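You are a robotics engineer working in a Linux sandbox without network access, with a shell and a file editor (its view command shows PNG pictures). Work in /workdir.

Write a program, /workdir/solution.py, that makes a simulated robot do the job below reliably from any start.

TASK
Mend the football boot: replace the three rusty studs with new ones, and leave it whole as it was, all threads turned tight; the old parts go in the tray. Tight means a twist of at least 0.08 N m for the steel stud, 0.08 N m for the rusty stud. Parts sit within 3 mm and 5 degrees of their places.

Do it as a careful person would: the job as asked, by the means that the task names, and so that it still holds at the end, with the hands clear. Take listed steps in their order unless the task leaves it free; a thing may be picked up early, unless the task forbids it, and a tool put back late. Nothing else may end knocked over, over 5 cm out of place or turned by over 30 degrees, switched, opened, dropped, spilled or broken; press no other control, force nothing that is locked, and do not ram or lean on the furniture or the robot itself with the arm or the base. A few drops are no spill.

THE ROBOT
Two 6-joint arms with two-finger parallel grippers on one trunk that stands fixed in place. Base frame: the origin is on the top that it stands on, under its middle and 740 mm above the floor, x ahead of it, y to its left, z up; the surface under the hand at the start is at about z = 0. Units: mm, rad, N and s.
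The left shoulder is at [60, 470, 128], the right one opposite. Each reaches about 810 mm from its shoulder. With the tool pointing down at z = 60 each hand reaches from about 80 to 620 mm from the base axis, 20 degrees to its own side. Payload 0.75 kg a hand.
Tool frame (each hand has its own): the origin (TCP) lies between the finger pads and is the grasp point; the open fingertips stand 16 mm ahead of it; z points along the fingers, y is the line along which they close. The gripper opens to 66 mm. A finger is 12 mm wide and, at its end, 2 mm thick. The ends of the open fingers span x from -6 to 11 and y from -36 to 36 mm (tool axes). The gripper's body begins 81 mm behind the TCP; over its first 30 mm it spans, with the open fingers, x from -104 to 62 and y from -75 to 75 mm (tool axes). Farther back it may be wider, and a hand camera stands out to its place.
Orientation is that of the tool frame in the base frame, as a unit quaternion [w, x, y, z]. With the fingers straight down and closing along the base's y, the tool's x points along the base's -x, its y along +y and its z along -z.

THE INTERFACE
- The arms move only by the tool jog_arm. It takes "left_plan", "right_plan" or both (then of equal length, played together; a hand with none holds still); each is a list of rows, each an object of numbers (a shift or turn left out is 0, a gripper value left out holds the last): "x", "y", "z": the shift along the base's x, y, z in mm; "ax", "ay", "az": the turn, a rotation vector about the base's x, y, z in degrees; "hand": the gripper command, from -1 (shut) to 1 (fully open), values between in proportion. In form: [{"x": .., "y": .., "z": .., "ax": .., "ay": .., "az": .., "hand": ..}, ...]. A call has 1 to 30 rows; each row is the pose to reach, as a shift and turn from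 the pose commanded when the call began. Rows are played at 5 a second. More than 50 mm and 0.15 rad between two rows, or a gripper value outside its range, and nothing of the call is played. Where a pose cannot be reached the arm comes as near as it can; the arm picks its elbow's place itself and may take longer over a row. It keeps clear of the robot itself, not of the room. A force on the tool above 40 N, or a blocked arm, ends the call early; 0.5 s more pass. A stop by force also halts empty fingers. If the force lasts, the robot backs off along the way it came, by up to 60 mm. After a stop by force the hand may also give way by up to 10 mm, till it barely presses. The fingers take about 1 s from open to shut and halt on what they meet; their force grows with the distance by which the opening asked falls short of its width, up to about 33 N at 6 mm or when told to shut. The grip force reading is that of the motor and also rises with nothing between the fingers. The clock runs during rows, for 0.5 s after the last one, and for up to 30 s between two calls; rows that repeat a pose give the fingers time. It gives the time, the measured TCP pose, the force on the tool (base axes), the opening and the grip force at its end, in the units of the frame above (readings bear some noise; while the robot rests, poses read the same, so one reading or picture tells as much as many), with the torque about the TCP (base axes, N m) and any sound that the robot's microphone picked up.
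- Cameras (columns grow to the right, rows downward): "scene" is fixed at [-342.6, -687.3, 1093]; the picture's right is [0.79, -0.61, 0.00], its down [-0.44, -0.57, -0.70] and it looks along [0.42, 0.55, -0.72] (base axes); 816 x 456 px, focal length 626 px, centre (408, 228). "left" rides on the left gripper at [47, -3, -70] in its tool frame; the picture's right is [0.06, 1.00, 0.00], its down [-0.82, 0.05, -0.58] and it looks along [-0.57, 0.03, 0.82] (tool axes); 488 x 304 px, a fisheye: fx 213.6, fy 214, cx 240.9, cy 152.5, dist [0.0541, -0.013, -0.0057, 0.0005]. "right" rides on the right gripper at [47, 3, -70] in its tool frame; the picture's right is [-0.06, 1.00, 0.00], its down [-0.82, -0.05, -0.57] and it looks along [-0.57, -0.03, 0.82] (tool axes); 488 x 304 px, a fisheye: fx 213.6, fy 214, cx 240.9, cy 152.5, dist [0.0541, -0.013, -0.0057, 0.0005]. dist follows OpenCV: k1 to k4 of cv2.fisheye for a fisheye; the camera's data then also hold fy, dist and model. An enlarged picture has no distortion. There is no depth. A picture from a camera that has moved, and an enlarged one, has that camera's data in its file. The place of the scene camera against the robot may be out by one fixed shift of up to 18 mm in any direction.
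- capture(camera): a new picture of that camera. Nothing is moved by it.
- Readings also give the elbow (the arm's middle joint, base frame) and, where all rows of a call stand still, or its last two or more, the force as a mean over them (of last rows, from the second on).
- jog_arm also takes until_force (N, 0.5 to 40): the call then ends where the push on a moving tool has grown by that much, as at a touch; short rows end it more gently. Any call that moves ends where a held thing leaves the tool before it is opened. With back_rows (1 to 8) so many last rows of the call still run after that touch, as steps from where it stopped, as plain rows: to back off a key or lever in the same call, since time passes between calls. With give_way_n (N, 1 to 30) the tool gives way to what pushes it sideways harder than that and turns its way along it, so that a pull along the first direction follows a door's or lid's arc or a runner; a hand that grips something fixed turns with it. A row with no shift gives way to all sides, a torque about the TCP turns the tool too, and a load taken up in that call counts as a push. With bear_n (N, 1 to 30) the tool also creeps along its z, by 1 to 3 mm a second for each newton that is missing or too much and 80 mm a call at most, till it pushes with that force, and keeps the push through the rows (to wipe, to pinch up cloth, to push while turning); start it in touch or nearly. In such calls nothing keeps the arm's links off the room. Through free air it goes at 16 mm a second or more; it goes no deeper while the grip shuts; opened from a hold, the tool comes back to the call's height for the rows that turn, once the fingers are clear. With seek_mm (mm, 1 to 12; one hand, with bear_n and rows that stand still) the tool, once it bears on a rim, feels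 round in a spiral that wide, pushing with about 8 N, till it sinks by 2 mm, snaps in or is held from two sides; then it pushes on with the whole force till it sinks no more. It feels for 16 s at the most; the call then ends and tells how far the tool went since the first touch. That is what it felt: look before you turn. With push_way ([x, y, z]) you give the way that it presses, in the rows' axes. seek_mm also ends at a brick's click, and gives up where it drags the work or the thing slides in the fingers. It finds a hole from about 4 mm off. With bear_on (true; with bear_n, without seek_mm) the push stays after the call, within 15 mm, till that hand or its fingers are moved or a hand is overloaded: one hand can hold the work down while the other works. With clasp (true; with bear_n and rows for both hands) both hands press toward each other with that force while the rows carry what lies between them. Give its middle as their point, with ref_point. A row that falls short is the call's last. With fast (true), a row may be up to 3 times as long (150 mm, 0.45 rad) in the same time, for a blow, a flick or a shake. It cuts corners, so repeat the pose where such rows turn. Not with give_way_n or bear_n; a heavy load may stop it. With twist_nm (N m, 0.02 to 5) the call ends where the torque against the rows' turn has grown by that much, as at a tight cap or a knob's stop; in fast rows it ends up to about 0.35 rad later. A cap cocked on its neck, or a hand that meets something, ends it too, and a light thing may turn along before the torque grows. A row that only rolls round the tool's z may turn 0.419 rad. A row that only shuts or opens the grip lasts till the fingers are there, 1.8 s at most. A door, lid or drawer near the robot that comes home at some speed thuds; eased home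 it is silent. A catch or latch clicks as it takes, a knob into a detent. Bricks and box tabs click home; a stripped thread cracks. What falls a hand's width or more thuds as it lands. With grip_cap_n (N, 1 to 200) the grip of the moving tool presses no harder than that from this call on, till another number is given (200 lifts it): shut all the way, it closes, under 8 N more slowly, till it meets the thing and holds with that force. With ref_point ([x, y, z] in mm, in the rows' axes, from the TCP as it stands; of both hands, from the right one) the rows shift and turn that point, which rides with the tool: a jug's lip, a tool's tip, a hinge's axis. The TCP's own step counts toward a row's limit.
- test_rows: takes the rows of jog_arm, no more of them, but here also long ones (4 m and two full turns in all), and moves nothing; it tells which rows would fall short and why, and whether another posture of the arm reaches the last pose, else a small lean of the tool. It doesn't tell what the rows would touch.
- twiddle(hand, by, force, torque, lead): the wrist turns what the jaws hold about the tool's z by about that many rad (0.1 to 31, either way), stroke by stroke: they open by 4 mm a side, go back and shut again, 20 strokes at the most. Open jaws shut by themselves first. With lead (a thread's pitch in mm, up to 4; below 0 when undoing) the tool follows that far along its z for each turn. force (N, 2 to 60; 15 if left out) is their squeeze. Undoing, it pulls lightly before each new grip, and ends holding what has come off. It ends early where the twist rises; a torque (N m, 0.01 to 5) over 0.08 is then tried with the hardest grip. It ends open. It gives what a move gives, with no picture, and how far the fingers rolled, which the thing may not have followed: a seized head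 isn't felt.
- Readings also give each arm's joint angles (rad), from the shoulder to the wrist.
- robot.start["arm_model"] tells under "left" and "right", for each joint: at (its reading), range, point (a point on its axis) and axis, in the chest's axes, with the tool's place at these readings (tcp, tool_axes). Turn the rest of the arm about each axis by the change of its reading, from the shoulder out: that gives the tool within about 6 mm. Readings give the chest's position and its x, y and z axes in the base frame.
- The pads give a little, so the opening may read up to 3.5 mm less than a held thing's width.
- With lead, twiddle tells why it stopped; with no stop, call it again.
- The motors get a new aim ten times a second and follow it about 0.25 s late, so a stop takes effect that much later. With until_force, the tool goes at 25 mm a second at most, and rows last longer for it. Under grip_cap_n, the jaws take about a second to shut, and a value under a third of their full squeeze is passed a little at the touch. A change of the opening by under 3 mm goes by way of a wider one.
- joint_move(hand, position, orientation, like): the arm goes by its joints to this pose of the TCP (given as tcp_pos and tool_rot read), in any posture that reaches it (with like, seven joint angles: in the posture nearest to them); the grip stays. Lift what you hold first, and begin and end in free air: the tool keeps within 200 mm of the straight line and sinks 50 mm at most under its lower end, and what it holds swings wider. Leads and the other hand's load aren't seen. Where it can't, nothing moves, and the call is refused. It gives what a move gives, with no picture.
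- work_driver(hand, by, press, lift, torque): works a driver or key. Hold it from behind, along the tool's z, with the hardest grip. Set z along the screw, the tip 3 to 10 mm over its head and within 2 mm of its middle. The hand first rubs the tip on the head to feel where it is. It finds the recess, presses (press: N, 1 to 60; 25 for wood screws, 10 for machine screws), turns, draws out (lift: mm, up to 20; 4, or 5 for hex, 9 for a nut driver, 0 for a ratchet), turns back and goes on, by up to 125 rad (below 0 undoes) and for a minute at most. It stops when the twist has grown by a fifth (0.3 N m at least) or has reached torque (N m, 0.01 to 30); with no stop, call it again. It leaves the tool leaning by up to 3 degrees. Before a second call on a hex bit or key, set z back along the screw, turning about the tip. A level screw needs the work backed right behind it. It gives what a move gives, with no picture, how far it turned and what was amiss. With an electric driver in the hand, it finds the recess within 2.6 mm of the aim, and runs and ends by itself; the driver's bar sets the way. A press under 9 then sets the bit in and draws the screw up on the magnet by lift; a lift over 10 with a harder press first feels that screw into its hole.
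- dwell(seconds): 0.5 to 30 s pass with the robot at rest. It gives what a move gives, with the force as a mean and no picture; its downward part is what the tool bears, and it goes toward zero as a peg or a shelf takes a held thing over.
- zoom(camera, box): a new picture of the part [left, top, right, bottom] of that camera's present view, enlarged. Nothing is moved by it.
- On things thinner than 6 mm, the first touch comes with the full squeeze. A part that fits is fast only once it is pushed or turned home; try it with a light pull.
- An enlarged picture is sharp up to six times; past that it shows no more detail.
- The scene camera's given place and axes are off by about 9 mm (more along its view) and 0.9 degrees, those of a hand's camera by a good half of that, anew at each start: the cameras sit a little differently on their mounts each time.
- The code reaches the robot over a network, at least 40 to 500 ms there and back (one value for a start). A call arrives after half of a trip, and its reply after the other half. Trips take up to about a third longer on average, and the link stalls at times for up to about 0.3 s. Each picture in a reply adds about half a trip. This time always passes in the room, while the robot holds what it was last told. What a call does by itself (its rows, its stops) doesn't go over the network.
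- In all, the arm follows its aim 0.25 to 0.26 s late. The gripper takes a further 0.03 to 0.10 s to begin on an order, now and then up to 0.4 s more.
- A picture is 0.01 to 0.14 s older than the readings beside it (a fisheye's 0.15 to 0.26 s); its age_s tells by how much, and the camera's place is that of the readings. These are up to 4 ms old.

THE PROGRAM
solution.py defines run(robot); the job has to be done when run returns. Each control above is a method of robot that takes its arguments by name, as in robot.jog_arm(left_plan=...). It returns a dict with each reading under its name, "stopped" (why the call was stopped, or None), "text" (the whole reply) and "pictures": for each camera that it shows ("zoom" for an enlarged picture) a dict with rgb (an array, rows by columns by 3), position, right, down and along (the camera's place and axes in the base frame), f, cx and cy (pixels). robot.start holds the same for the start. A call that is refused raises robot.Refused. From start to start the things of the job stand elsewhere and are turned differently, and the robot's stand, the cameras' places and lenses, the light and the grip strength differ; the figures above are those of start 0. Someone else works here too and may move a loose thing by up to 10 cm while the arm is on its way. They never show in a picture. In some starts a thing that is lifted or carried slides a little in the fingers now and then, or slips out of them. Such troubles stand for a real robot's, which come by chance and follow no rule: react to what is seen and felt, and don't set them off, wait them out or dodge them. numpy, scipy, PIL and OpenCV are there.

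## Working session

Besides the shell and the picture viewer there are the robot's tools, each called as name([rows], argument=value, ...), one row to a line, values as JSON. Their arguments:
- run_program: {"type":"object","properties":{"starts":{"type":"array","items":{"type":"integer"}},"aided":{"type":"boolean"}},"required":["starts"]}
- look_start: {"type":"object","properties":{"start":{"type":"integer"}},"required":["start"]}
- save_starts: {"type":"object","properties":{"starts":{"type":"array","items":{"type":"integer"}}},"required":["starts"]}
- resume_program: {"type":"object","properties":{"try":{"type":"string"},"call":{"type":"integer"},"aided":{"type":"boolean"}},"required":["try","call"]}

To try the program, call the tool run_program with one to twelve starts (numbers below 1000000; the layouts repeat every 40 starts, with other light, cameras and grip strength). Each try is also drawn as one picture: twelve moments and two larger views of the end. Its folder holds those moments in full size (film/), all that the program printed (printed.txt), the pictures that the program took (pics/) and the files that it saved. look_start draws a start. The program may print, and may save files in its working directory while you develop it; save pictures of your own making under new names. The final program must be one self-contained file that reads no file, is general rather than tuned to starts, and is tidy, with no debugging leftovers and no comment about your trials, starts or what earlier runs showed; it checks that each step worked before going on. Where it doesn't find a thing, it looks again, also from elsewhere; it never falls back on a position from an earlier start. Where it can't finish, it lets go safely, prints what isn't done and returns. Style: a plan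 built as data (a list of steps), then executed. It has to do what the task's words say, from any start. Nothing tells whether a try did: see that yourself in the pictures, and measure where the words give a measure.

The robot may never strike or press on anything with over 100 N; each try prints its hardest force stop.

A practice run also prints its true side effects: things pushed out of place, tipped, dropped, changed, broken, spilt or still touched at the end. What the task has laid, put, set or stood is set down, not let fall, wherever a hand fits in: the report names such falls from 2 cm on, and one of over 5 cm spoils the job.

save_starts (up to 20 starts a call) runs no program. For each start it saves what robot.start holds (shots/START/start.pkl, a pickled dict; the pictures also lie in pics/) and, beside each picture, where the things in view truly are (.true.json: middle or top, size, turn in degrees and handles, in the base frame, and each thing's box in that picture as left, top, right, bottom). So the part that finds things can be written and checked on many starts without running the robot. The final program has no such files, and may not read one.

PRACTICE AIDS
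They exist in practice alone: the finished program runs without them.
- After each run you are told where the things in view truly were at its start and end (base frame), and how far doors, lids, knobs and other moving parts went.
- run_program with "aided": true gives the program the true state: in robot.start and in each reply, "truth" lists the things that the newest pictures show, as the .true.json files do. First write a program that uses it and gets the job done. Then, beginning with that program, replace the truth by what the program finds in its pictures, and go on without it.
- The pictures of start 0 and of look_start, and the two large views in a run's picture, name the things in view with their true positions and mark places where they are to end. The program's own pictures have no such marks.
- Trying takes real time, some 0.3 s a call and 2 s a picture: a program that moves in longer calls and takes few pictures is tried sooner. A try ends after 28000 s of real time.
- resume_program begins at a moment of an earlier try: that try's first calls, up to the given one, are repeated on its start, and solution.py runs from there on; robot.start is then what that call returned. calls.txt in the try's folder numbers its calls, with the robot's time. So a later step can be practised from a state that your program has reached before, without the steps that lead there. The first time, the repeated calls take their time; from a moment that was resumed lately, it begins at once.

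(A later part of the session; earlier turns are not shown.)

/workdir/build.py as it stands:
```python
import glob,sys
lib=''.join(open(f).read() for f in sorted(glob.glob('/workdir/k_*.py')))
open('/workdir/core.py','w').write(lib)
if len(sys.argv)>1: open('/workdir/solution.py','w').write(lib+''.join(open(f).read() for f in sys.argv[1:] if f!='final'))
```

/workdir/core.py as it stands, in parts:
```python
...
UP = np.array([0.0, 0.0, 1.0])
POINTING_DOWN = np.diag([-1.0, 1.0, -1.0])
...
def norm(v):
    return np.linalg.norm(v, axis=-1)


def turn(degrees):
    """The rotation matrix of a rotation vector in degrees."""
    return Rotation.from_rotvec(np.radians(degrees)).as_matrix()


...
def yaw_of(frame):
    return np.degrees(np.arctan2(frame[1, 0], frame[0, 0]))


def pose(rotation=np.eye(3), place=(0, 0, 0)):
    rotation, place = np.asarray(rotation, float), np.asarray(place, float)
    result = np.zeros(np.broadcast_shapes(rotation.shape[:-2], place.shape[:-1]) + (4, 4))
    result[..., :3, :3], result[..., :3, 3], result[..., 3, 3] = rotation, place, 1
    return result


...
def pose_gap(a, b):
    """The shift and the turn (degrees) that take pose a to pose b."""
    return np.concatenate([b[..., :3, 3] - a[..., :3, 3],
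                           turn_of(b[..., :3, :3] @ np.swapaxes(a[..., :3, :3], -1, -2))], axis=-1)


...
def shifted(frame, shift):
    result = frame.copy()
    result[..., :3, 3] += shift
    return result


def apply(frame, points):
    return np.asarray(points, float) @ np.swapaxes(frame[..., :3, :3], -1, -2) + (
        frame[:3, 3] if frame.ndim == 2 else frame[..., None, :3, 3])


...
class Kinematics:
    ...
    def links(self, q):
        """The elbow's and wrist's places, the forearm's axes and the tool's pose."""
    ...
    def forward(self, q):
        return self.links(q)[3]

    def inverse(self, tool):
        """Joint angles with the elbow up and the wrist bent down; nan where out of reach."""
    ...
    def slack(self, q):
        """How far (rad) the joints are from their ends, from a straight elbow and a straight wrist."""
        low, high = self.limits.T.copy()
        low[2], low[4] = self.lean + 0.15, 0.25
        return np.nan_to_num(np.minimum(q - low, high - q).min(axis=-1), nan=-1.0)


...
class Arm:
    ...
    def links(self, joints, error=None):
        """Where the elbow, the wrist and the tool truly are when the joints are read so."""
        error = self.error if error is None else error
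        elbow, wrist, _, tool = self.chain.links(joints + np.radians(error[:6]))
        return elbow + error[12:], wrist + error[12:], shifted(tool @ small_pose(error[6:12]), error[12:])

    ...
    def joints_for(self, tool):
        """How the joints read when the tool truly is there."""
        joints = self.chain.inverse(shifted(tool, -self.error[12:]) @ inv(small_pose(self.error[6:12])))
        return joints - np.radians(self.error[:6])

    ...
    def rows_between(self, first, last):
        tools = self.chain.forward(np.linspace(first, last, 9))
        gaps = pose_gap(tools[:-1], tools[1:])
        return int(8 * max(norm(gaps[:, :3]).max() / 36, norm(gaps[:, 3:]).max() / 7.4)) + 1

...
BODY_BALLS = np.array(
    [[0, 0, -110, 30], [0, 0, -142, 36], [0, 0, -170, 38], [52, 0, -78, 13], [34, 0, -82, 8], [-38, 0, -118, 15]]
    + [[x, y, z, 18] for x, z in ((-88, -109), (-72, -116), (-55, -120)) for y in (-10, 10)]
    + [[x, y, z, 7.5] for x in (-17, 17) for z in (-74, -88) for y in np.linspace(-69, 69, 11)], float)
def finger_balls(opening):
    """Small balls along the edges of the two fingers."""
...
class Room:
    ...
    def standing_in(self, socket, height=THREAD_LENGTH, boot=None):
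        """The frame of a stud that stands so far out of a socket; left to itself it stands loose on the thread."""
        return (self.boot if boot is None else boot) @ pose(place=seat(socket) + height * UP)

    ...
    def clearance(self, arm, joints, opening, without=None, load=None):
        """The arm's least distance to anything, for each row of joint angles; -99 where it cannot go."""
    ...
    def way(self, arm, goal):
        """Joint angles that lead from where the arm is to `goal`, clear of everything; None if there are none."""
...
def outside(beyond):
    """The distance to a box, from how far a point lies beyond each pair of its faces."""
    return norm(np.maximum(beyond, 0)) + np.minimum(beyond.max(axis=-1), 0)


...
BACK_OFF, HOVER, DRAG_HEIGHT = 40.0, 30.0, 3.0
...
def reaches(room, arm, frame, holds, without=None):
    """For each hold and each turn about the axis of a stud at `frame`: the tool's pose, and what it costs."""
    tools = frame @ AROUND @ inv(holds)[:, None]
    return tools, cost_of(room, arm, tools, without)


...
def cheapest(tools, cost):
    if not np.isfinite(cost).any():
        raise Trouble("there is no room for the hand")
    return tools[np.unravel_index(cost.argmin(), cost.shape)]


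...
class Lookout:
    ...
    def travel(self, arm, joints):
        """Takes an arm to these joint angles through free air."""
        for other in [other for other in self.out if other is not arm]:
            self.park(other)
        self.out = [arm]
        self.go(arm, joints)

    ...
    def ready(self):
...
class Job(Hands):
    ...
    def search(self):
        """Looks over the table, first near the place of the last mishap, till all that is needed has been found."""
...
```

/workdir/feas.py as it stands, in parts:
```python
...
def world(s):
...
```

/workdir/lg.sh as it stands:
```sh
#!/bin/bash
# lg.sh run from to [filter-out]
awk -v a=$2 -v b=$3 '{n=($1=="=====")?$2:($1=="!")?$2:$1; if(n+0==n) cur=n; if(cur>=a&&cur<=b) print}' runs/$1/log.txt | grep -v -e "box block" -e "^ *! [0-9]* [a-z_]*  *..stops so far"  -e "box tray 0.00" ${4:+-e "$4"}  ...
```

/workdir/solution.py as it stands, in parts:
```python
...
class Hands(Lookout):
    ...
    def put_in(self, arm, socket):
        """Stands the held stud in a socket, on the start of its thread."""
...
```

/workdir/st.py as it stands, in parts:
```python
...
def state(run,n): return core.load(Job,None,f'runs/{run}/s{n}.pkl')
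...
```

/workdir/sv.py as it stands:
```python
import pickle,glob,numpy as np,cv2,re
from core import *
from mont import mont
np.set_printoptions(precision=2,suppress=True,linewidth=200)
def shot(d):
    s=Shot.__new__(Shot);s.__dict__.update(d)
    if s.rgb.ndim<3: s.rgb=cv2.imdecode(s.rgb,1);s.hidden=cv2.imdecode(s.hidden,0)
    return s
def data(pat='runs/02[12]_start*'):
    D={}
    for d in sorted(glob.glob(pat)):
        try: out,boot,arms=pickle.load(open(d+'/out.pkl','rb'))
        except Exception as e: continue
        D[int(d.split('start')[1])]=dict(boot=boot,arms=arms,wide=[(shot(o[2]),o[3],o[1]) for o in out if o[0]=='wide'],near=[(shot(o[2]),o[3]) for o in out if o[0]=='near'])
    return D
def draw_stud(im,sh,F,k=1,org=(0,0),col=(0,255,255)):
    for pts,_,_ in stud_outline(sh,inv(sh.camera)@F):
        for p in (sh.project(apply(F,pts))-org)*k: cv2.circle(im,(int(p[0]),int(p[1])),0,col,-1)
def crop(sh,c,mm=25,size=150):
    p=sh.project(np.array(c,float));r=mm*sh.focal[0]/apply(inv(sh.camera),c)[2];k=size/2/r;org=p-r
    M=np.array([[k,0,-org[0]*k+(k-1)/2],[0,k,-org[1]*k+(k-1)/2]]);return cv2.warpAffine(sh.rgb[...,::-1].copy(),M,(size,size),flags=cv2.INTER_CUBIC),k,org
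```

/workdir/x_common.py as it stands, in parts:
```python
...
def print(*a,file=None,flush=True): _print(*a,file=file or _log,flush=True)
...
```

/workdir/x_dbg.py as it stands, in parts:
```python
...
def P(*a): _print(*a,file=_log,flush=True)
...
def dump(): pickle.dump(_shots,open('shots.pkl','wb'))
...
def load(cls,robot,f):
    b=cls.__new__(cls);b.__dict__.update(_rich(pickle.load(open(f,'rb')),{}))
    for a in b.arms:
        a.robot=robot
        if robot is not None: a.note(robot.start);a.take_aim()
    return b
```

```bash
cd /workdir && sed -n '350,367p' runs/033_start1/calls.txt | cut -c1-250; echo; sed -n '145,157p' runs/033_start13/calls.txt | cut -c1-250; echo; sed -n '378,383p' runs/033_start31/calls.txt | cut -c1-250; ls runs/033_start1 | head -40
```

```text
350 651.3 s jog_arm
351 651.7 s zoom
352 653.2 s jog_arm
353 653.5 s zoom
354 655.9 s jog_arm
355 656.9 s joint_move
356 658.3 s jog_arm
357 659.3 s jog_arm
358 660.4 s jog_arm
359 661.4 s jog_arm
360 662.5 s jog_arm
361 663.5 s jog_arm
362 664.6 s jog_arm
363 665.7 s jog_arm
364 666.8 s jog_arm
365 667.8 s joint_move
366 669.2 s jog_arm
367 680.0 s jog_arm

145 282.9 s jog_arm
146 283.2 s zoom
147 285.6 s jog_arm
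148 286.5 s jog_arm
149 287.5 s jog_arm
150 288.5 s jog_arm
151 289.5 s jog_arm
152 290.5 s jog_arm
153 291.5 s jog_arm
154 292.4 s jog_arm
155 293.4 s jog_arm
156 294.4 s joint_move
157 296.0 s jog_arm

378 680.9 s jog_arm
379 681.1 s zoom
380 683.2 s jog_arm
381 684.2 s joint_move
382 685.6 s jog_arm
383 694.9 s jog_arm
calls.txt
d
film
film.png
log.txt
pics
printed.txt
s117.pkl
s132.pkl
s144.pkl
s158.pkl
s204.pkl
s234.pkl
s254.pkl
s270.pkl
s318.pkl
s336.pkl
s346.pkl
s366.pkl
s386.pkl
s404.pkl
s422.pkl
s483.pkl
s502.pkl
s51.pkl
s521.pkl
s581.pkl
s594.pkl
s612.pkl
s74.pkl
shots.pkl
solution.py
```

```bash
cd /workdir && W=210 ./lg.sh 033_start36 268 302; echo; W=250 ./lg.sh 033_start36 480 513;echo; W=210 ./lg.sh 033_start26 353 363; cat mont.py
```

```text
268 t470 l stud #56 0.85 [262.6 278.5 15.7] tilt 0.0 [('r', [257, 276, 17], -175, 0)]
===== 268 t470 r step pick r [ 239. -168. 14.] -10
272 t480 r stud #57 0.97 [ 238. -170.4 15.2] tilt 0.1 [('s', [233, -172, 13], -26, 0)]
274 t481 r stud #58 0.95 [ 238.1 -170.3 14.9] tilt 0.1 [('s', [233, -172, 13], -26, 0)]
278 t486 r at eased in [0.4 0.7 0.2] w 31.4 F [ 0.5 2.2 -0.6] Mz 0.00 [('s', [233, -172, 13], -26, 0)]
280 t488 r at pulled [0.2 0.4 8.3] w 17.7 F [ 0.9 0.4 -1.8] Mz 0.04 [('s', [233, -171, 21], -26, 0)]
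282 t490 r held #59 0.87 [ 237.4 -170. 42.7] tilt 0.1 band [ 0.3 -0.2 11.4] slant -9.3 side 0.1 [('s', [233, -171, 42], -26, 0)]
===== 282 t490 r step put_in r 1
 ! 283 jog_arm stopped in row 11 (right hand): the held thing left the tool; the commanded pose is now the measured one []
284 t494 r TROUBLE the right arm was stopped: stopped in row 11 (right hand): the held thing left the tool; the commanded pose is now the measured one
288 t499 r wide #60
290 t501 r wide #61
291 t501 r stud #62 0.84 [ 56.7 -88.1 10.3] tilt 90.0 [('s', [50, -93, 10], -11, 90)]
291 t501 r plan pick r [ 68. -222. 12.] 0; put_in r 2; screw_in l 2; pick r [ 189. -379. 14.] -10; put_in r 1; screw_in r 1; pick r [ 57. -88. 10.] -68; put_in r 5; screw_in l 5
===== 291 t501 r step pick r [ 68. -222. 12.] 0
295 t515 r stud #63 0.94 [ 67.4 -224.6 14.2] tilt 0.1 [('s', [63, -227, 13], 30, 0)]
297 t516 r stud #64 0.92 [ 67.3 -224.5 13.9] tilt 0.2 [('s', [63, -227, 13], 30, 0)]
298 t518 r at eased in [0.5 0.3 0.3] w 32.2 F [0.7 1.5 1.3] Mz 0.00 [('s', [63, -227, 13], 30, 0)]
300 t521 r at pulled [0.2 0. 8.6] w 17.4 F [-0.3 0. -3.1] Mz -0.04 [('s', [63, -227, 21], 31, 0)]
302 t522 r held #65 0.73 [ 67.9 -224.1 41.6] tilt 0.4 band [ 0.9 -0.1 11.5] slant -0.1 side -0.1 [('s', [63, -227, 43], 31, 0)]
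===== 302 t522 r step put_in r 2

480 t790 r stud #82 0.86 [221.2 -77.4 164.6] tilt 0.2 [('s', [217, -80, 164], -142, 0)]
480 t790 r height [ 0.1 -0.1 0.3]
===== 480 t790 r step pick r [ 57. -88. 10.] -68
483 t796 r stud #83 0.90 [ 55.1 -90.8 8.9] tilt 89.9 [('s', [50, -93, 10], -11, 90)]
485 t798 r stud #84 0.91 [ 55.4 -90.8 8.7] tilt 89.9 [('s', [50, -93, 10], -11, 90)]
488 t802 r at eased in [ 0. -0.8 -0.1] w 32.4 F [ 0.6 -0.3 0.1] Mz -0.05 [('s', [50, -93, 10], -11, 90)]
490 t804 r at pulled [0.1 0.1 7.9] w 17.5 F [ 0. -0.7 -3.2] Mz 0.02 [('s', [51, -94, 18], -10, 90)]
492 t805 r held #85 0.77 [ 55.9 -91.7 38.1] tilt 89.9 band [ 2.1 -0.2 11. ] slant -68.5 side 0.5 [('s', [51, -95, 39], -10, 90)]
===== 492 t805 r step put_in r 5
 ! 494 jog_arm stopped in row 4 (right hand): the force on the tool passed its limit at 40 N (the readings are from after the stop); the commanded pose is now the measured one []
495 t810 r TROUBLE the right arm was stopped: stopped in row 4 (right hand): the force on the tool passed its limit at 40 N (the readings are from after the stop); the commanded pose is now the measured one
497 t812 r plan put_in r 5; screw_in l 5
===== 497 t812 r step put_in r 5
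500 t823 r held #86 0.90 [215.1 112.6 195.9] tilt 0.7 band [ 2.1 -0.2 10.8] slant -68.5 side 0.4 [('s', [210, 110, 198], 70, 1)]
501 t823 r fix #87 0.90 [ 0.5 0.7 1.6 0.1 -0.5 -0.3]
503 t824 r held #88 0.87 [215.6 112.6 180.8] tilt 0.7 band [ 2.1 -0.2 10.7] slant -68.4 side 0.4 [('s', [209, 109, 182], 70, 1)]
504 t824 r fix #89 0.93 [-0.1 -0.3 0.1 0.1 -0.2 -0.1]
506 t827 r at above [-0.2 0.4 -0.5] w 17.5 F [ 0. -4. -0.7] Mz 0.00 [('s', [211, 110, 173], 76, 1)]
507 t828 r at pressed [-0.4 0. -0.4] w 17.5 F [-0.1 -2.1 4.4] Mz 0.07 [('s', [211, 110, 169], 76, 0)]
510 t831 r yield [0.1 0.1 0.1]
510 t831 r off [-0.3 -0. -0.5]
512 t833 r at released [0. 0. 0.] w 32.6 F [ 0.1 1.2 -0.4] Mz 0.01 [('s', [211, 110, 169], 77, 0)]
===== 513 t834 r step screw_in l 5

353 t587 l stud #62 0.93 [315.1 22.8 164.5] tilt 0.2 [('s', [317, 20, 164], -6, 0)]
353 t587 l height [-0.1 -0.2 0.1]
===== 353 t587 r step pick r [349. -51. 11.] -78
357 t598 r stud #63 0.52 [349.5 -49.2 9.9] tilt 113.9 [('s', [352, -57, 13], -29, 0)]
357 t598 r TROUBLE a stud is not where it was
362 t606 r wide #64
363 t606 r stud #65 0.94 [350.7 -52.5 14.4] tilt 0.0 [('s', [352, -57, 13], -29, 0)]
363 t606 r plan pick l [184. -42. 15.] 0; put_in l 5; screw_in l 5; pick r [351. -53. 14.] -20; put_in r 2; screw_in l 2
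===== 363 t606 r step pick l [184. -42. 15.] 0
import sys,cv2,numpy as np
def mont(ims,cols,out,scale=1):
    ims=[cv2.resize(i,None,fx=scale,fy=scale,interpolation=cv2.INTER_CUBIC if scale>1 else cv2.INTER_AREA) if scale!=1 else i for i in ims]
    h=max(i.shape[0] for i in ims);w=max(i.shape[1] for i in ims)
    rows=(len(ims)+cols-1)//cols
    M=np.zeros((rows*h,cols*w,3),np.uint8)
    for k,i in enumerate(ims):
        M[k//cols*h:k//cols*h+i.shape[0],k%cols*w:k%cols*w+i.shape[1]]=i
    cv2.imwrite(out,M)
if __name__=='__main__':
    out,cols,scale=sys.argv[1],int(sys.argv[2]),float(sys.argv[3])
    ims=[]
    for f in sys.argv[4:]:
        i=cv2.imread(f); 
        cv2.putText(i,'/'.join(f.split('/')[-3:]).replace('pics/','')[-34:],(3,12),0,0.4,(0,255,255),1)
        ims.append(i)
    mont(ims,cols,out,scale)
```

```bash
cd /workdir && cat st.py; sed -n '488,499p' runs/033_start36/calls.txt; ls runs/033_start36/film; cat > t11.py <<'E'
from st import *
b=state('033_start36',492);arm=b.arms[0];room=b.room
print(room.boot[:3,3],room.leaflet[:3,3],yaw_of(room.leaflet),room.block[:3,3],arm.error.round(1))
tool=cheapest(*reaches(room,arm,room.standing_in(5),arm.hold[None]))
goal=arm.joints_for(shifted(tool,HOVER*UP))
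stops=room.way(arm,goal);print(stops.round(2))
path=np.array([q for a,b_ in zip(stops,stops[1:]) for q in np.linspace(a,b_,arm.rows_between(a,b_)+1)[1:]])
c=room.clearance(arm,path,arm.opening,load=arm.hold)
for i,q in enumerate(path):
    e,w,t=arm.links(q);print(i+1,q.round(2),e.round(),w.round(),t[:3,3].round(),c[i].round(1))
b2=state('033_start36',497);print(b2.arms[0].joints,b2.arms[0].tool.round(2))
E
python3 t11.py
```

```text
from sv import *
import core
exec(open('x_dbg.py').read().replace("_log=open('log.txt','w')","_log=None"),core.__dict__)
def state(run,n): return core.load(Job,None,f'runs/{run}/s{n}.pkl')
def shots(run): return {n:(k,shot(d),e) for n,k,d,e in pickle.load(open(f'runs/{run}/shots.pkl','rb'))}
488 801.7 s jog_arm
489 802.8 s jog_arm
490 804.1 s jog_arm
491 805.4 s jog_arm
492 805.5 s zoom
493 807.9 s jog_arm
494 809.4 s jog_arm
495 810.3 s joint_move
496 811.2 s joint_move
497 812.5 s jog_arm
498 819.8 s jog_arm
499 822.7 s jog_arm
00_0s.png
01_40s.png
02_80s.png
03_113s.png
04_161s.png
05_226s.png
06_314s.png
07_434s.png
08_605s.png
09_710s.png
10_830s.png
11_953s.png
[194.9  17.9   0. ] [ 292.9 -254.4    0. ] -1.841134188813292 [ 214.2 -255.6    0. ] [-0.5 -0.2  0.1  0.6 -0.9  3.1  0.2  0.1  0.1  0.2 -0.3  0.   0.   2.3  0.5]
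[[ 1.6  0.1  2.2 -0.2  0.6  0.3]
 [ 1.4  0.1  1.6  0.8  0.8  0.9]
 [ 1.2  0.3  1.4  1.1  0.9  1. ]
 [ 1.   0.5  1.4  1.3  1.   1.4]]
1 [ 1.6  0.1  2.2 -0.1  0.6  0.3] [  57. -392.  425.] [  47. -153.  244.] [ 53. -80.  58.] 34.0
2 [ 1.6  0.1  2.1 -0.   0.6  0.4] [  58. -390.  424.] [  51. -144.  252.] [ 51. -68.  68.] 30.7
3 [1.6 0.1 2.1 0.  0.6 0.4] [  59. -388.  424.] [  55. -136.  261.] [ 48. -56.  78.] 28.2
4 [1.6 0.1 2.  0.1 0.6 0.5] [  60. -386.  423.] [  60. -128.  270.] [ 46. -44.  89.] 27.6
5 [1.6 0.1 2.  0.2 0.6 0.5] [  61. -384.  423.] [  64. -120.  279.] [ 43. -33. 101.] 23.6
6 [1.6 0.1 1.9 0.2 0.7 0.6] [  62. -382.  422.] [  69. -113.  288.] [ 40. -21. 113.] 25.4
7 [1.5 0.1 1.9 0.3 0.7 0.6] [  63. -380.  421.] [  74. -107.  297.] [ 38.  -9. 127.] 26.8
8 [1.5 0.1 1.9 0.4 0.7 0.6] [  65. -378.  421.] [  80. -100.  307.] [ 36.   3. 142.] 29.2
9 [1.5 0.1 1.8 0.5 0.7 0.7] [  66. -376.  420.] [ 85. -95. 317.] [ 33.  14. 157.] 33.9
10 [1.5 0.1 1.8 0.5 0.7 0.7] [  68. -374.  420.] [ 91. -89. 326.] [ 31.  25. 174.] 40.7
11 [1.5 0.1 1.7 0.6 0.8 0.7] [  69. -372.  419.] [ 96. -85. 336.] [ 30.  36. 191.] 48.9
12 [1.5 0.1 1.7 0.7 0.8 0.8] [  71. -370.  418.] [102. -80. 346.] [ 28.  46. 210.] 51.0
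13 [1.5 0.1 1.6 0.8 0.8 0.8] [  72. -368.  417.] [108. -76. 356.] [ 27.  55. 229.] 51.0
14 [1.4 0.1 1.6 0.8 0.8 0.9] [  74. -366.  417.] [114. -73. 367.] [ 27.  64. 250.] 51.0
15 [1.4 0.2 1.6 0.9 0.8 0.9] [  82. -354.  412.] [138. -63. 360.] [ 51.  77. 248.] 51.0
16 [1.3 0.2 1.5 0.9 0.8 0.9] [  91. -342.  406.] [163. -55. 353.] [ 77.  89. 246.] 51.0
17 [1.3 0.3 1.5 1.  0.9 1. ] [ 102. -331.  399.] [190. -49. 346.] [104. 100. 244.] 51.0
18 [1.2 0.3 1.4 1.1 0.9 1. ] [ 114. -322.  392.] [217. -45. 338.] [133. 108. 242.] 47.8
19 [1.2 0.4 1.4 1.1 0.9 1.1] [ 122. -318.  388.] [233. -46. 327.] [147. 109. 234.] 35.6
20 [1.2 0.4 1.4 1.1 0.9 1.1] [ 129. -313.  383.] [249. -47. 316.] [161. 109. 226.] 26.6
21 [1.1 0.4 1.4 1.2 0.9 1.2] [ 137. -310.  379.] [265. -49. 305.] [176. 108. 218.] 21.7
22 [1.1 0.5 1.4 1.2 1.  1.2] [ 146. -307.  374.] [281. -52. 294.] [191. 107. 212.] 21.3
23 [1.1 0.5 1.4 1.3 1.  1.3] [ 154. -304.  369.] [297. -55. 282.] [207. 105. 205.] 20.2
24 [1.  0.5 1.4 1.3 1.  1.4] [ 163. -302.  364.] [313. -60. 271.] [222. 103. 199.] 22.0
[1.4 0.1 1.9 0.5 0.9 0.4] [[ -0.8  -0.5  -0.3  79.7]
 [ -0.6   0.7   0.4 -30. ]
 [ -0.    0.5  -0.9 116.1]
 [  0.    0.    0.    1. ]]
```

```bash
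cd /workdir && cat > t11.py <<'E'
from st import *
b=state('033_start36',492);arm=b.arms[0];room=b.room
print([a.name for a in b.out], arm.aim.round(2), arm.read.round(2), arm.joints, arm.opening)
class R:
    def jog_arm(s,**k):
        rows=k.get('right_plan');print(len(rows));
        for r in rows: print({a:round(v,1) for a,v in r.items()})
        raise SystemExit
arm.robot=R()
b.put_in(arm,5)
E
python3 t11.py; diff runs/033_start36/solution.py solution.py && echo same; head -5 runs/033_start36/calls.txt; sed -n '280,292p' runs/033_start36/calls.txt;  sed -n '299,306p' runs/033_start36/calls.txt
```

```text
['right'] [[ -0.1  -1.    0.1  53.4]
 [ -0.9   0.1   0.4 -88.5]
 [ -0.4  -0.   -0.9  60.2]
 [  0.    0.    0.    1. ]] [[ -0.1  -1.    0.1  54.1]
 [ -0.9   0.1   0.3 -96. ]
 [ -0.3  -0.   -0.9  47.1]
 [  0.    0.    0.    1. ]] [ 1.6  0.1  2.2 -0.2  0.6  0.3] 17.5
20
{'x': -1.6, 'y': 8.8, 'z': 1.1, 'ax': -0.1, 'ay': 4.0, 'az': -5.6}
{'x': -4.3, 'y': 20.5, 'z': 10.7, 'ax': 0.9, 'ay': 8.3, 'az': -10.8}
{'x': -7.1, 'y': 32.2, 'z': 21.1, 'ax': 1.9, 'ay': 12.7, 'az': -15.9}
{'x': -10.0, 'y': 44.0, 'z': 32.4, 'ax': 2.8, 'ay': 17.2, 'az': -20.8}
{'x': -12.9, 'y': 55.8, 'z': 44.4, 'ax': 3.5, 'ay': 21.9, 'az': -25.4}
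{'x': -15.8, 'y': 67.5, 'z': 57.3, 'ax': 4.2, 'ay': 26.7, 'az': -29.8}
{'x': -18.6, 'y': 79.1, 'z': 71.2, 'ax': 4.8, 'ay': 31.6, 'az': -34.0}
{'x': -21.2, 'y': 90.6, 'z': 86.1, 'ax': 5.3, 'ay': 36.7, 'az': -37.9}
{'x': -23.6, 'y': 101.7, 'z': 101.9, 'ax': 5.6, 'ay': 41.9, 'az': -41.5}
{'x': -25.8, 'y': 112.5, 'z': 118.7, 'ax': 5.7, 'ay': 47.2, 'az': -44.9}
{'x': -27.8, 'y': 122.9, 'z': 136.4, 'ax': 5.8, 'ay': 52.5, 'az': -48.0}
{'x': -29.4, 'y': 132.7, 'z': 155.2, 'ax': 5.6, 'ay': 58.0, 'az': -50.8}
{'x': -30.6, 'y': 141.8, 'z': 174.9, 'ax': 5.3, 'ay': 63.6, 'az': -53.2}
{'x': -31.5, 'y': 150.1, 'z': 195.5, 'ax': 4.7, 'ay': 69.1, 'az': -55.3}
{'x': -7.4, 'y': 163.5, 'z': 193.7, 'ax': 3.7, 'ay': 73.3, 'az': -60.4}
{'x': 18.2, 'y': 175.6, 'z': 191.9, 'ax': 2.8, 'ay': 77.5, 'az': -65.3}
{'x': 45.3, 'y': 186.2, 'z': 190.1, 'ax': 2.0, 'ay': 82.0, 'az': -70.0}
{'x': 73.8, 'y': 195.1, 'z': 188.2, 'ax': 1.2, 'ay': 86.5, 'az': -74.4}
{'x': 87.9, 'y': 195.6, 'z': 180.0, 'ax': -1.9, 'ay': 90.3, 'az': -79.3}
{'x': 102.3, 'y': 195.6, 'z': 172.3, 'ax': -5.1, 'ay': 94.1, 'az': -84.2}
same
1 0.9 s joint_move
2 1.9 s jog_arm
3 2.8 s jog_arm
4 3.6 s joint_move
5 4.5 s jog_arm
280 488.5 s jog_arm
281 489.8 s jog_arm
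282 490.0 s zoom
283 493.4 s jog_arm
284 494.3 s joint_move
285 495.1 s joint_move
286 496.4 s jog_arm
287 499.0 s jog_arm
288 499.1 s zoom
289 500.8 s jog_arm
290 501.0 s zoom
291 501.5 s zoom
292 508.2 s jog_arm
299 519.8 s jog_arm
300 521.0 s jog_arm
301 522.3 s jog_arm
302 522.5 s zoom
303 525.9 s jog_arm
304 526.1 s zoom
305 526.4 s zoom
306 527.7 s jog_arm
```

```bash
cd /workdir && cat x_7.py | head -60; ls runs | tail -20; cat sc.py | head -30; head -c 1500 runs/029*/log.txt
```

```text
def run(robot):
    robot=Spy(robot)
    b=Job(robot);b.execute(OPENING_STEPS);r,l=b.arms;out=[];room=b.room
    for arm,tgt,eye in ((r,(0,-60,100),(-190,-90,110)),(r,(0,-60,100),(-60,-290,110)),(l,(0,40,90),(-180,90,110)),(l,(0,60,90),(0,270,100)),(l,(0,60,90),(120,230,100))):
        tgt=apply(room.boot,tgt);shifts=np.stack(np.meshgrid(*[np.arange(-45,46,15)]*2,[-20,0,25,50]),axis=-1).reshape(-1,3);tgt2=tgt.copy()
        room.in_sight=lambda eyes,*a:np.ones(len(eyes),bool)
        q=b.viewpoint(arm,tgt,apply(room.boot,eye)+shifts,norm(shifts)/20)
        if q is None: P('none',eye);continue
        try: b.travel(arm,q)
        except Trouble as t: P(t);continue
        sh=arm.look_at(apply(room.boot,np.vstack([SOLE_UPPER,SOLE_UPPER*[1,1,0]])),0);out.append((slim(sh),room.boot));P(apply(inv(room.boot),sh.camera[:3,3]))
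    pickle.dump(out,open('out.pkl','wb'))
024_start22
025_start2
026_start0
027_start0
028_start1
028_start13
028_start19
028_start2
028_start22
028_start31
029_start13
030_start0
031_start0
032_start3
033_start1
033_start13
033_start26
033_start31
033_start32
033_start36
import pickle,re,collections
from feas import *
np.set_printoptions(precision=2,suppress=True)
out=pickle.load(open('/workdir/runs/029_start13/out.pkl','rb'))
arms,room,_=world(13);arm=arms[1]
D=[]
for tool,t in out:
    if 'every' in t: D+= [(shifted(tool,k*UP),0) for k in (100,80,60,40,20,0)]
    elif "robot's body" in t:
        rows=[int(x) for x in re.search(r'short: row ([\d, ]+)',t).group(1).replace(' ','').split(',')]
        if rows[0]<5: continue
        D+=[(shifted(tool,k*UP),int(5+i in rows)) for i,k in enumerate((100,80,60,40,20,0))]
T=np.array([d[0] for d in D]);y=np.array([d[1] for d in D]);q=arm.chain.inverse(T)
if __name__=='__main__':
    for tool,t in out[:40]: print(tool[:3,3],arm.chain.inverse(tool),t[28:170])
    print(len(y),y.sum())
    e,w,f,_=arm.chain.links(q)
    for nm,v in dict(q2=q[:,2],wd=norm(w-arm.chain.shoulder),tcp=norm(T[:,:3,3]-arm.chain.shoulder)).items(): print(nm,np.percentile(v[y==0],[0,5,50,95,100]),np.percentile(v[y==1],[0,5,50,95,100]))
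0 [  45.4 -319.5   17.2] 30 [ 1.4 -0.   2.5  0.2  1.2 -1.3] {'stopped': None, 'every row is in reach': ''} every row is in reach
1 [ 185.  -336.7   23.2] 45 [0.2 0.1 2.5 0.6 1.2 1.4] {'stopped': None, 'every row is in reach': ''} every row is in reach
2 [ 178.4 -371.8   26.8] 0 [ 0.7 -0.4  2.7  0.   0.8 -0.1] {'stopped': None, 'every row is in reach': ''} every row is in reach
3 [ 183.5 -403.5   18.9] 0 [ 0.5 -0.5  2.8  0.   0.8 -1.3]  right hand would fall short: row 7, 8, 9, 10 (row 7: the arm would meet the robot's body; short by 23.0 mm and 0.0 rad; no clear posture reaches the last pose from here)
4 [  38.6 -323.    29.4] 0 [ 1.7 -0.5  2.7  0.   0.9 -0. ]  every row is in reach
5 [  45.3 -354.9   22.7] 30 [ 1.2 -0.2  2.7  0.3  1.1 -3. ]  right hand would fall short: row 4, 5, 6, 7, 8, 9, 10 (row 4: joint 6 at its end (1 is at the shoulder); short by 9.0 mm and 0.541 rad; no clear posture reaches the last pose from here)
6 [ 134.6 -308.8   28.8] 10 [ 1.1 -0.2  2.5 -0.   1.  -1.7]  every row is in reach
7 [ 100.3 -371.7   27.8] 0 [ 1.2 -0.7  2.9  0.   1.  -0.5]  right hand would fall short: row 7, 8, 9, 10 (row 7: the arm would meet the robot's body; short by 19.0 mm and 0.0 rad; no clear posture reaches the last pose from here)
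8 [ 163.3 -317.7   22.7] 45 [0.5 0.2 2.4 0.4 1.3 1.4]  every row is in reach
9 [  86.8 -303.8   17.9] 30 [ 1.7 -0.   2.5 -0.3  1.1  0.7]  every row is in reach
10 [  65.7 -362.    27.9] 45 [ 1.5  0.1  2.5  0.   1.4 -0.3]  right hand would fall shor
```

View /workdir/runs/033_start36/film/10_830s.png

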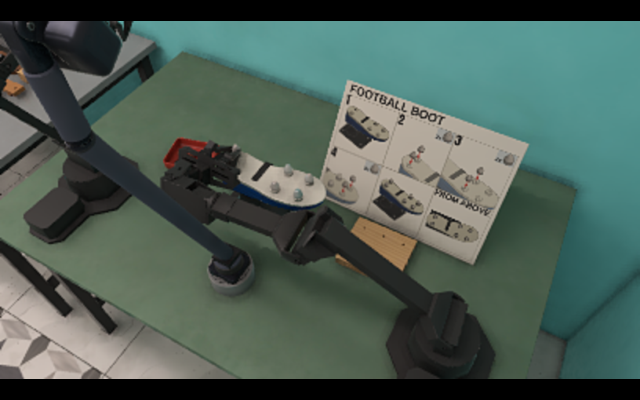

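```bash
cd /workdir && tail -25 runs/029_start13/solution.py | cut -c1-220; cat feas.py | head -30
```

```text
    b=cls.__new__(cls);b.__dict__.update(_rich(pickle.load(open(f,'rb')),{}))
    for a in b.arms:
        a.robot=robot
        if robot is not None: a.note(robot.start);a.take_aim()
    return b
def run(robot):
    import json
    b=Job(robot);arm=b.arms[0];out=[]
    arm.take_aim();b.park(arm)
    rng=np.random.default_rng(1)
    for i in range(260):
        r=rng.uniform(100,200);h=np.radians(rng.uniform(10,100));place=np.array([60+r*np.cos(h),-470+r*np.sin(h),rng.uniform(15,30)])
        lean=rng.choice([0,0,10,20,30,45]);ld=h+rng.uniform(-1.5,1.5)
        R=turn(lean*np.array([-np.sin(ld),np.cos(ld),0]))@turn([0,0,rng.uniform(0,360)])@POINTING_DOWN
        tool=pose(R,place);q=arm.chain.inverse(tool)
        if not arm.chain.slack(q)>0.05: continue
        up=arm.chain.inverse(shifted(tool,120*UP))
        if not arm.chain.slack(up)>0.05: continue
        path=[arm.chain.forward(x) for x in np.linspace(arm.joints,up,5)[1:]]+[shifted(tool,k*UP) for k in (100,80,60,40,20,0)]
        rows=[dict(zip(("x","y","z","ax","ay","az"),map(float,pose_gap(arm.aim,p)))) for p in path]
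        try: rep=robot.test_rows(right_plan=rows)
        except robot.Refused as e: P(i,'REF',e);continue
        P(i,place,lean,q.round(2),{k:v for k,v in rep.items() if k not in('pictures','text')} if i<3 else '',rep['text'][:600].replace('\n',' | '))
        out.append((tool,rep['text']))
    pickle.dump(out,open('out.pkl','wb'))
import json,pickle,time,sys
from core import *
np.set_printoptions(precision=1,suppress=True,linewidth=220)
def truth(s):
    T={}
    for c in ('scene','left','right'):
        for t in json.load(open(f'shots/{s}/pics/000_{c}.true.json'))['things']: T[(t['name'],tuple(t.get('centre',t.get('top'))))]=t
    return list(T.values())
class R: pass
def world(s):
    r=R();r.start=pickle.load(open(f'shots/{s}/start.pkl','rb'));arms=[Arm(r,n) for n in('left','right')]
    room=Room([a.chain.shoulder for a in arms]);room.surveyed=True;T=truth(s)
    h=max((t['centre'] for t in T if 'rusty' in t['name']),key=lambda c:c[1]);room.boot=pose(place=[h[0]-21,h[1]-95,0])
    for t in T:
        if t['name']=='tray': room.tray=pose(turn([0,0,t['yaw']]),t['centre'][:2]+[0])
        if t['name']=='leaflet': room.leaflet=pose(turn([0,0,t['yaw']+90]),t['centre'][:2]+[0])@pose(place=[-96,0,0])
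    for k in range(6): room.studs.append(Stud(room.boot@pose(place=seat(k)),k in(1,2,5),k))
    loose=[t for t in T if 'stud' in t['name'] and t['centre'][2]<50]
    return arms,room,loose
def show(c): 
    m=c.min(1);return ' '.join('%d:%.1f'%(SLANTS[i],m[i]) for i in np.argsort(SLANTS) if np.isfinite(m[i]))
if __name__=='__main__':
  for s in map(int,sys.argv[1:]):
    arms,room,loose=world(s);print('==',s,room.boot[:2,3])
    for k in(1,2,5):
        for a in arms:
            t=time.time();_,c=reaches(room,a,room.boot@pose(place=seat(k)+[0,0,5]),HOLDS,room.studs[k]);print(' socket',k,a.name,show(c))
    for t in loose:
        for yaw in ([0] if t['tilt']==0 else range(0,360,45)):
            F=pose(turn([0,0,yaw])@turn([0,t['tilt'],0]),t['centre'])@pose(place=[0,0,-13])
```

```bash
cd /workdir
cat > x_8.py <<'E'
def run(robot):
    b=Job(robot);out=[]
    b.ready()
    rng=np.random.default_rng(1)
    for i in range(900):
        arm=b.arms[i%3==0];sg=np.sign(arm.chain.shoulder[1])
        h=rng.uniform(0,2.2)*sg;z=rng.uniform(20,380);d=np.array([np.cos(h),np.sin(h),0])
        mid=np.array([rng.uniform(-40,30),rng.uniform(-40,40),z])
        R=turn([0,0,rng.uniform(0,360)])@turn([0,rng.uniform(-50,50),0])@turn([0,0,rng.uniform(0,360)])@POINTING_DOWN
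        line=np.array([pose(R,mid+d*r) for r in range(240,-1,-10)]);q=arm.chain.inverse(line)
        ok=np.cumprod(arm.chain.slack(q)>0.06).astype(bool)
        if ok.sum()<18 or np.abs(np.diff(q[ok],axis=0)).max()>.4: continue
        line=line[ok]
        path=[arm.chain.forward(x) for x in np.linspace(arm.joints,q[0],6)[1:-1]]+list(line)
        rows=[dict(zip(("x","y","z","ax","ay","az"),map(float,pose_gap(arm.aim,p)))) for p in path]
        try: rep=robot.test_rows(**{arm.name+'_plan':rows})
        except robot.Refused as e: P(i,'REF',e);continue
        P(i,arm.name,mid,rep['text'][:300].replace('\n',' | '))
        out.append((arm.name,line,rep['text']))
    pickle.dump(out,open('out.pkl','wb'))
    arm=b.arms[0]
    b.travel(arm,arm.chain.inverse(pose(POINTING_DOWN,[120,-220,330])))
    for k in range(3):
        rep=robot.jog_arm(right_plan=[dict(x=-6.*j,y=10.*j) for j in range(1,16)]) if k<1 else None
        if rep: P(rep['text'],{k:v for k,v in rep.items() if k not in('pictures','text')})
E
python3 build.py x_dbg.py x_8.py
```

```text
(no output)
```

run_program(starts=[36], aided=true)

```text
start 36: the program ran to its end; ended at 135 s after 651 calls; force stops 0; side effects: none; picture: runs/034_start36/film.png
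truly, at the start (base frame, mm): steel stud middle [169.0, 110.0, 164.0], turned -90.0 degrees; steel stud middle [233.0, -172.0, 13.0], turned -26.0 degrees; steel stud middle [63.0, -227.0, 13.0], turned 30.0 degrees; steel stud middle [218.0, -25.0, 164.0], turned -90.0 degrees; steel stud middle [168.0, -80.0, 164.0], turned -90.0 degrees; steel stud middle [186.0, -384.0, 13.0], turned -122.0 degrees; rusty stud middle [211.0, 110.0, 164.0], turned -90.0 degrees; rusty stud middle [163.0, -25.0, 164.0], turned -90.0 degrees; rusty stud middle [217.0, -80.0, 164.0], turned -90.0 degrees; scrap tray top [247.0, 306.0, 4.0], turned -76.0 degrees; leaflet middle [388.0, -263.0, 133.0], turned -92.0 degrees; tray middle [247.0, 306.0, 14.0], turned -76.0 degrees
truly, at the end (base frame, mm): steel stud middle [169.0, 110.0, 164.0], turned -90.0 degrees; steel stud middle [233.0, -172.0, 13.0], turned -26.0 degrees; steel stud middle [63.0, -227.0, 13.0], turned 30.0 degrees; steel stud middle [218.0, -25.0, 164.0], turned -90.0 degrees; steel stud middle [168.0, -80.0, 164.0], turned -90.0 degrees; steel stud middle [186.0, -384.0, 13.0], turned -122.0 degrees; rusty stud middle [211.0, 110.0, 164.0], turned -90.0 degrees; rusty stud middle [163.0, -25.0, 164.0], turned -90.0 degrees; rusty stud middle [217.0, -80.0, 164.0], turned -90.0 degrees; scrap tray top [247.0, 306.0, 4.0], turned -76.0 degrees; tray middle [247.0, 306.0, 14.0], turned -76.0 degrees
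```

```bash
cd /workdir && head -25 runs/034_start36/log.txt | cut -c1-260; tail -22 runs/034_start36/log.txt | cut -c1-700; grep -o "(row [0-9]*: [^;]*" runs/034_start36/log.txt | sed 's/row [0-9]*//' | sort | uniq -c; grep -c every runs/034_start36/log.txt
```

```text
1 right [-38.1  20.3 217.9] right hand would fall short: row 25, 26, 27, 28, 29 (row 25: the arm would meet the robot's body; short by 10.0 mm and 0.0 rad; no clear posture reaches the last pose from here)
2 right [-30.6  -7.8 183.3] right hand would fall short: row 27, 28, 29 (row 27: the arm would meet the robot's body; short by 9.0 mm and 0.0 rad; no clear posture reaches the last pose from here; it does with the tool turned by [0.14, 0.454, 0.209] rad about 
3 left [ 28.7  36.9 194.7] every row is in reach
4 right [ -3.9 -30.7 369.2] every row is in reach
5 right [-3.  -3.3 34.3] right hand would fall short: row 18, 19, 20, 21, 22, 23, 24, 25, 26, 27, 28, 29 (row 18: the arm would meet the robot's body; short by 5.0 mm and 0.0 rad; no clear posture reaches the last pose from here)
6 left [ 18.8   0.8 113.6] left hand would fall short: row 17, 18, 19, 20, 21, 22, 23, 24, 25, 26, 27, 28, 29 (row 17: the arm would meet the robot's body; short by 12.0 mm and 0.0 rad; no clear posture reaches the last pose from here)
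8 right [ 21.4  -2.2 330.1] every row is in reach
12 left [ 17.8 -26.8  42.6] left hand would fall short: row 15, 16, 17, 18, 19, 20, 21, 22, 23, 24, 25, 26, 27, 28, 29 (row 15: the arm would meet the robot's body; short by 10.0 mm and 0.0 rad; no clear posture reaches the last pose from here)
13 right [-39.6 -19.  162.7] right hand would fall short: row 24, 25, 26, 27, 28, 29 (row 24: the arm would meet the robot's body; short by 10.0 mm and 0.0 rad; no clear posture reaches the last pose from here)
15 left [-26.3  39.7 215.7] left hand would fall short: row 4, 5, 6, 7, 8, 9, 10, 11, 12, 13, 14, 15, 16, 17, 18, 19, 20, 21, 22, 23, 24, 25, 26 (row 4: joint 6 at its end (1 is at the shoulder); short by 12.0 mm and 0.855 rad; no clear posture reaches the las
16 right [  8.9 -29.7 294.7] every row is in reach
19 right [ 13.1   7.8 304.8] every row is in reach
23 right [  8.6   1.7 245.1] right hand would fall short: row 25, 26, 27, 28, 29 (row 25: the arm would meet the robot's body; short by 7.0 mm and 0.0 rad; no clear posture reaches the last pose from here; it does with the tool turned by [0.0, 0.524, 0.087] ra
28 right [-31.1 -22.2 191.7] right hand would fall short: row 23, 24, 25, 26, 27, 28, 29 (row 23: the arm would meet the robot's body; short by 4.0 mm and 0.0 rad; no clear posture reaches the last pose from here)
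31 right [ -0.1 -27.3 262.9] right hand would fall short: row 19, 20, 21, 22, 23, 24, 25, 26, 27, 28 (row 19: the arm would meet the robot's body; short by 9.0 mm and 0.0 rad; no clear posture reaches the last pose from here; it does with the tool turned by [0
32 right [-20.7 -29.3 278.3] right hand would fall short: row 26, 27, 28, 29 (row 26: the arm would meet the robot's body; short by 13.0 mm and 0.0 rad; no clear posture reaches the last pose from here)
33 left [ 27.   36.3 182.4] every row is in reach
34 right [-31.7 -11.2  28.1] right hand would fall short: row 20, 21, 22, 23, 24, 25, 26, 27, 28, 29 (row 20: the arm would meet the robot's body; short by 5.0 mm and 0.0 rad; no clear posture reaches the last pose from here)
35 right [-33.2  19.3 123.8] right hand would fall short: row 4, 5, 6, 7, 8, 9, 10, 11, 12, 13, 14, 15, 16, 17, 18, 19, 20, 21, 22, 23, 24, 25, 26, 27, 28, 29 (row 4: joint 6 at its end (1 is at the shoulder); short by 16.0 mm and 0.768 rad; no clear posture r
37 right [ 21.9 -14.7 186.8] every row is in reach
38 right [ 12.7 -13.  366.7] every row is in reach
39 left [-34.3  34.1 170.8] every row is in reach
40 right [ 4.2  9.3 53.2] right hand would fall short: row 24, 25, 26, 27, 28, 29 (row 24: the arm would meet the robot's body; short by 7.0 mm and 0.0 rad; no clear posture reaches the last pose from here)
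41 right [  8.5 -26.9 261.3] right hand would fall short: row 23, 24, 25, 26, 27, 28, 29 (row 23: the arm would meet the robot's body; short by 8.0 mm and 0.0 rad; no clear posture reaches the last pose from here; it does with the tool turned by [0.0, 0.262, 0
43 right [ -5.1  -6.  220.7] right hand would fall short: row 23, 24, 25, 26, 27, 28, 29 (row 23: the arm would meet the robot's body; short by 4.0 mm and 0.0 rad; no clear posture reaches the last pose from here)
898 right [-31.6 -29.1  75.2] right hand would fall short: row 23, 24, 25, 26, 27, 28, 29 (row 23: the arm would meet the robot's body; short by 8.0 mm and 0.0 rad; no clear posture reaches the last pose from here; it does with the tool turned by [0.209, -0.157, -0.052] rad about the base axes)
899 right [-19.9 -34.6  29.6] right hand would fall short: row 5, 6, 7, 8, 9, 10, 11, 12, 13, 14, 15, 16, 17, 18, 19, 20, 21, 22, 23, 24, 25, 26, 27, 28, 29 (row 5: joint 6 at its end (1 is at the shoulder); short by 10.0 mm and 0.593 rad; no clear posture reaches the last pose from here)
time: 134.7
left_tcp_pos: [287.5, 470.1, 319.5]
left_tool_rot: [0.004, -0.001, 1.0, 0.0]
left_wrist_force: [-1.0, 0.7, 0.6]
left_moment: [0.03, 0.02, 0.0]
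left_width: 66.0
left_gripper_force: 0.1
left_joint angles: [0.0, -0.393, 0.0, 1.655, 0.0, 1.873, 0.0]
left_elbow: [0.2, 468.9, 427.5]
right_tcp_pos: [29.1, -70.0, 328.8]
right_tool_rot: [0.002, -0.001, 1.0, -0.004]
right_wrist_force: [0.7, -4.4, -3.1]
right_moment: [0.1, 0.03, 0.0]
right_width: 66.1
right_gripper_force: 0.1
right_joint angles: [1.649, 0.239, 0.0, 0.909, -0.002, 2.0, 1.646]
right_elbow: [48.3, -340.1, 404.5]
right joints allow a turn about the tool's z of: [1.396, -4.712]
chest position: [-0.1, -0.1, 128.1]
chest axes: [[1.0, 0.0, 0.0], [0.0, 1.0, 0.0], [0.0, 0.0, 1.0]] {'stopped': None, 'time': 134.7, 'left_tcp_pos': [287.5, 470.1, 319.5], 'left_tool_rot': [0.004, -0.001, 1.0, 0.0], 'left_wrist_force': [-1.0, 0.7, 0.6], 'left_moment': [0.03, 0.02, 0.0], 'left_width': 66.0, 'left_gripper_force': 0.1, 'left_joint angles': [0.0, -0.393, 0.0, 1.655, 0.0, 1.873, 0.0], 'left_elbow': [0.2, 468.9, 427.5], 'right_tcp_pos': [29.1, -70.0, 328.8], 'right_tool_rot': [0.002, -0.001, 1.0, -0.004], 'right_wrist_force': [0.7, -4.4, -3.1], 'right_moment': [0.1, 0.03, 0.0], 'right_width': 66.1, 'right_gripper_force': 0.1, 'right_joint angles': [1.649, 0.239, 0.0, 0.909, -0.002, 2.0, 1.646], 'right_elbow': [48.3,
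      1 (: joint 5 at its end (1 is at the shoulder)
    159 (: joint 6 at its end (1 is at the shoulder)
    367 (: the arm would meet the robot's body
114
```

```bash
cd /workdir && cat > sc2.py <<'E'
import pickle,re
from feas import *
from scipy.optimize import minimize
np.set_printoptions(precision=1,suppress=True)
out=pickle.load(open('/workdir/runs/034_start36/out.pkl','rb'))
arms,room,_=world(36);A={a.name:a for a in arms}
D=[]
for name,line,t in out:
    if 'every' in t: D+=[(name,T,0) for T in line[-6:]]
    elif "robot's body" in t.split(';')[0]:
        r=int(re.search(r'short: row (\d+)',t).group(1))-5
        if r<1: continue
        D+=[(name,T,0) for T in line[max(0,r-3):r]]+[(name,line[r],1)]
y=np.array([d[2] for d in D]);T=np.array([d[1] for d in D]);print(len(y),y.sum())
balls=np.vstack([BODY_BALLS,finger_balls(66)])
pts=apply(T,balls[:,:3]);rad=balls[:,3]
ew=np.array([A[d[0]].chain.links(A[d[0]].chain.inverse(d[1]))[:2] for d in D])
fore=ew[:,1,None]+(ew[:,0]-ew[:,1])[:,None]*np.linspace(0,.8,6)[:,None]
pts=np.concatenate([pts,fore],1);rad=np.r_[rad,48,48,42,32,32,32]
def cyl(p,x,R,H): return outside(np.stack([norm(p[...,:2]-[x,0])-R,p[...,2]-H],-1))
def mast(p,lean,R,x):
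    ax=turn([0,lean,0])[:,2];v=p-[x,0,0];return norm(v-(v@ax)[...,None]*ax)-R
models={'cyl':(lambda x:cyl(pts,*x),[0,70,200]),'cyl+mast':(lambda x:np.minimum(cyl(pts,*x[:3]),mast(pts,*x[3:])),[0,70,100,-20,50,0]),
 'cyl+cyl':(lambda x:np.minimum(cyl(pts,*x[:3]),cyl(pts,*x[3:])),[0,70,100,-60,70,300]),
 'cyl+cyl+mast':(lambda x:np.minimum(np.minimum(cyl(pts,*x[:3]),cyl(pts,*x[3:6])),mast(pts,*x[6:])),[0,70,100,-40,70,200,-20,50,0])}
if __name__=='__main__':
  for nm,(f,x0) in models.items():
    def g(x): return (f(x)-rad).min(1)
    def loss(x): return np.logaddexp(0,g(x)*(2*y-1)/4).mean()
    r=minimize(loss,x0,method='Powell',options=dict(xtol=.1,ftol=1e-3));d=g(r.x)
    print(nm,r.x,'%.3f'%r.fun,np.percentile(d[y==1],[0,5,50,95,99,100]),np.percentile(d[y==0],[0,1,5,50]))
E
time python3 sc2.py
```

```text
2135 363
cyl [-42.2   4.1 590.5] 1.002 [-42.2 -18.1   8.9  55.2  75.3  89.4] [-46.3 -21.4 -10.1  26.1]
cyl+mast [-731.7   70.   100.   -20.2   18.7   36. ] 0.228 [-31.2 -13.8  -2.6   8.   17.3  30.4] [-21.6  -8.    0.7  19.9]
cyl+cyl [-219.6   21.   105.5  -38.9   17.9  280.3] 0.681 [-41.2 -18.1   2.   47.2  69.3  95.8] [-31.3 -14.3  -4.6  25.4]
cyl+cyl+mast [ -82.6 -267.7  100.  -621.4   70.   200.   -20.2   18.7   36. ] 0.228 [-31.2 -13.8  -2.6   8.   17.3  30.4] [-21.6  -8.    0.7  19.9]
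real	1m0.205s
user	0m53.431s
sys	0m6.857s
```

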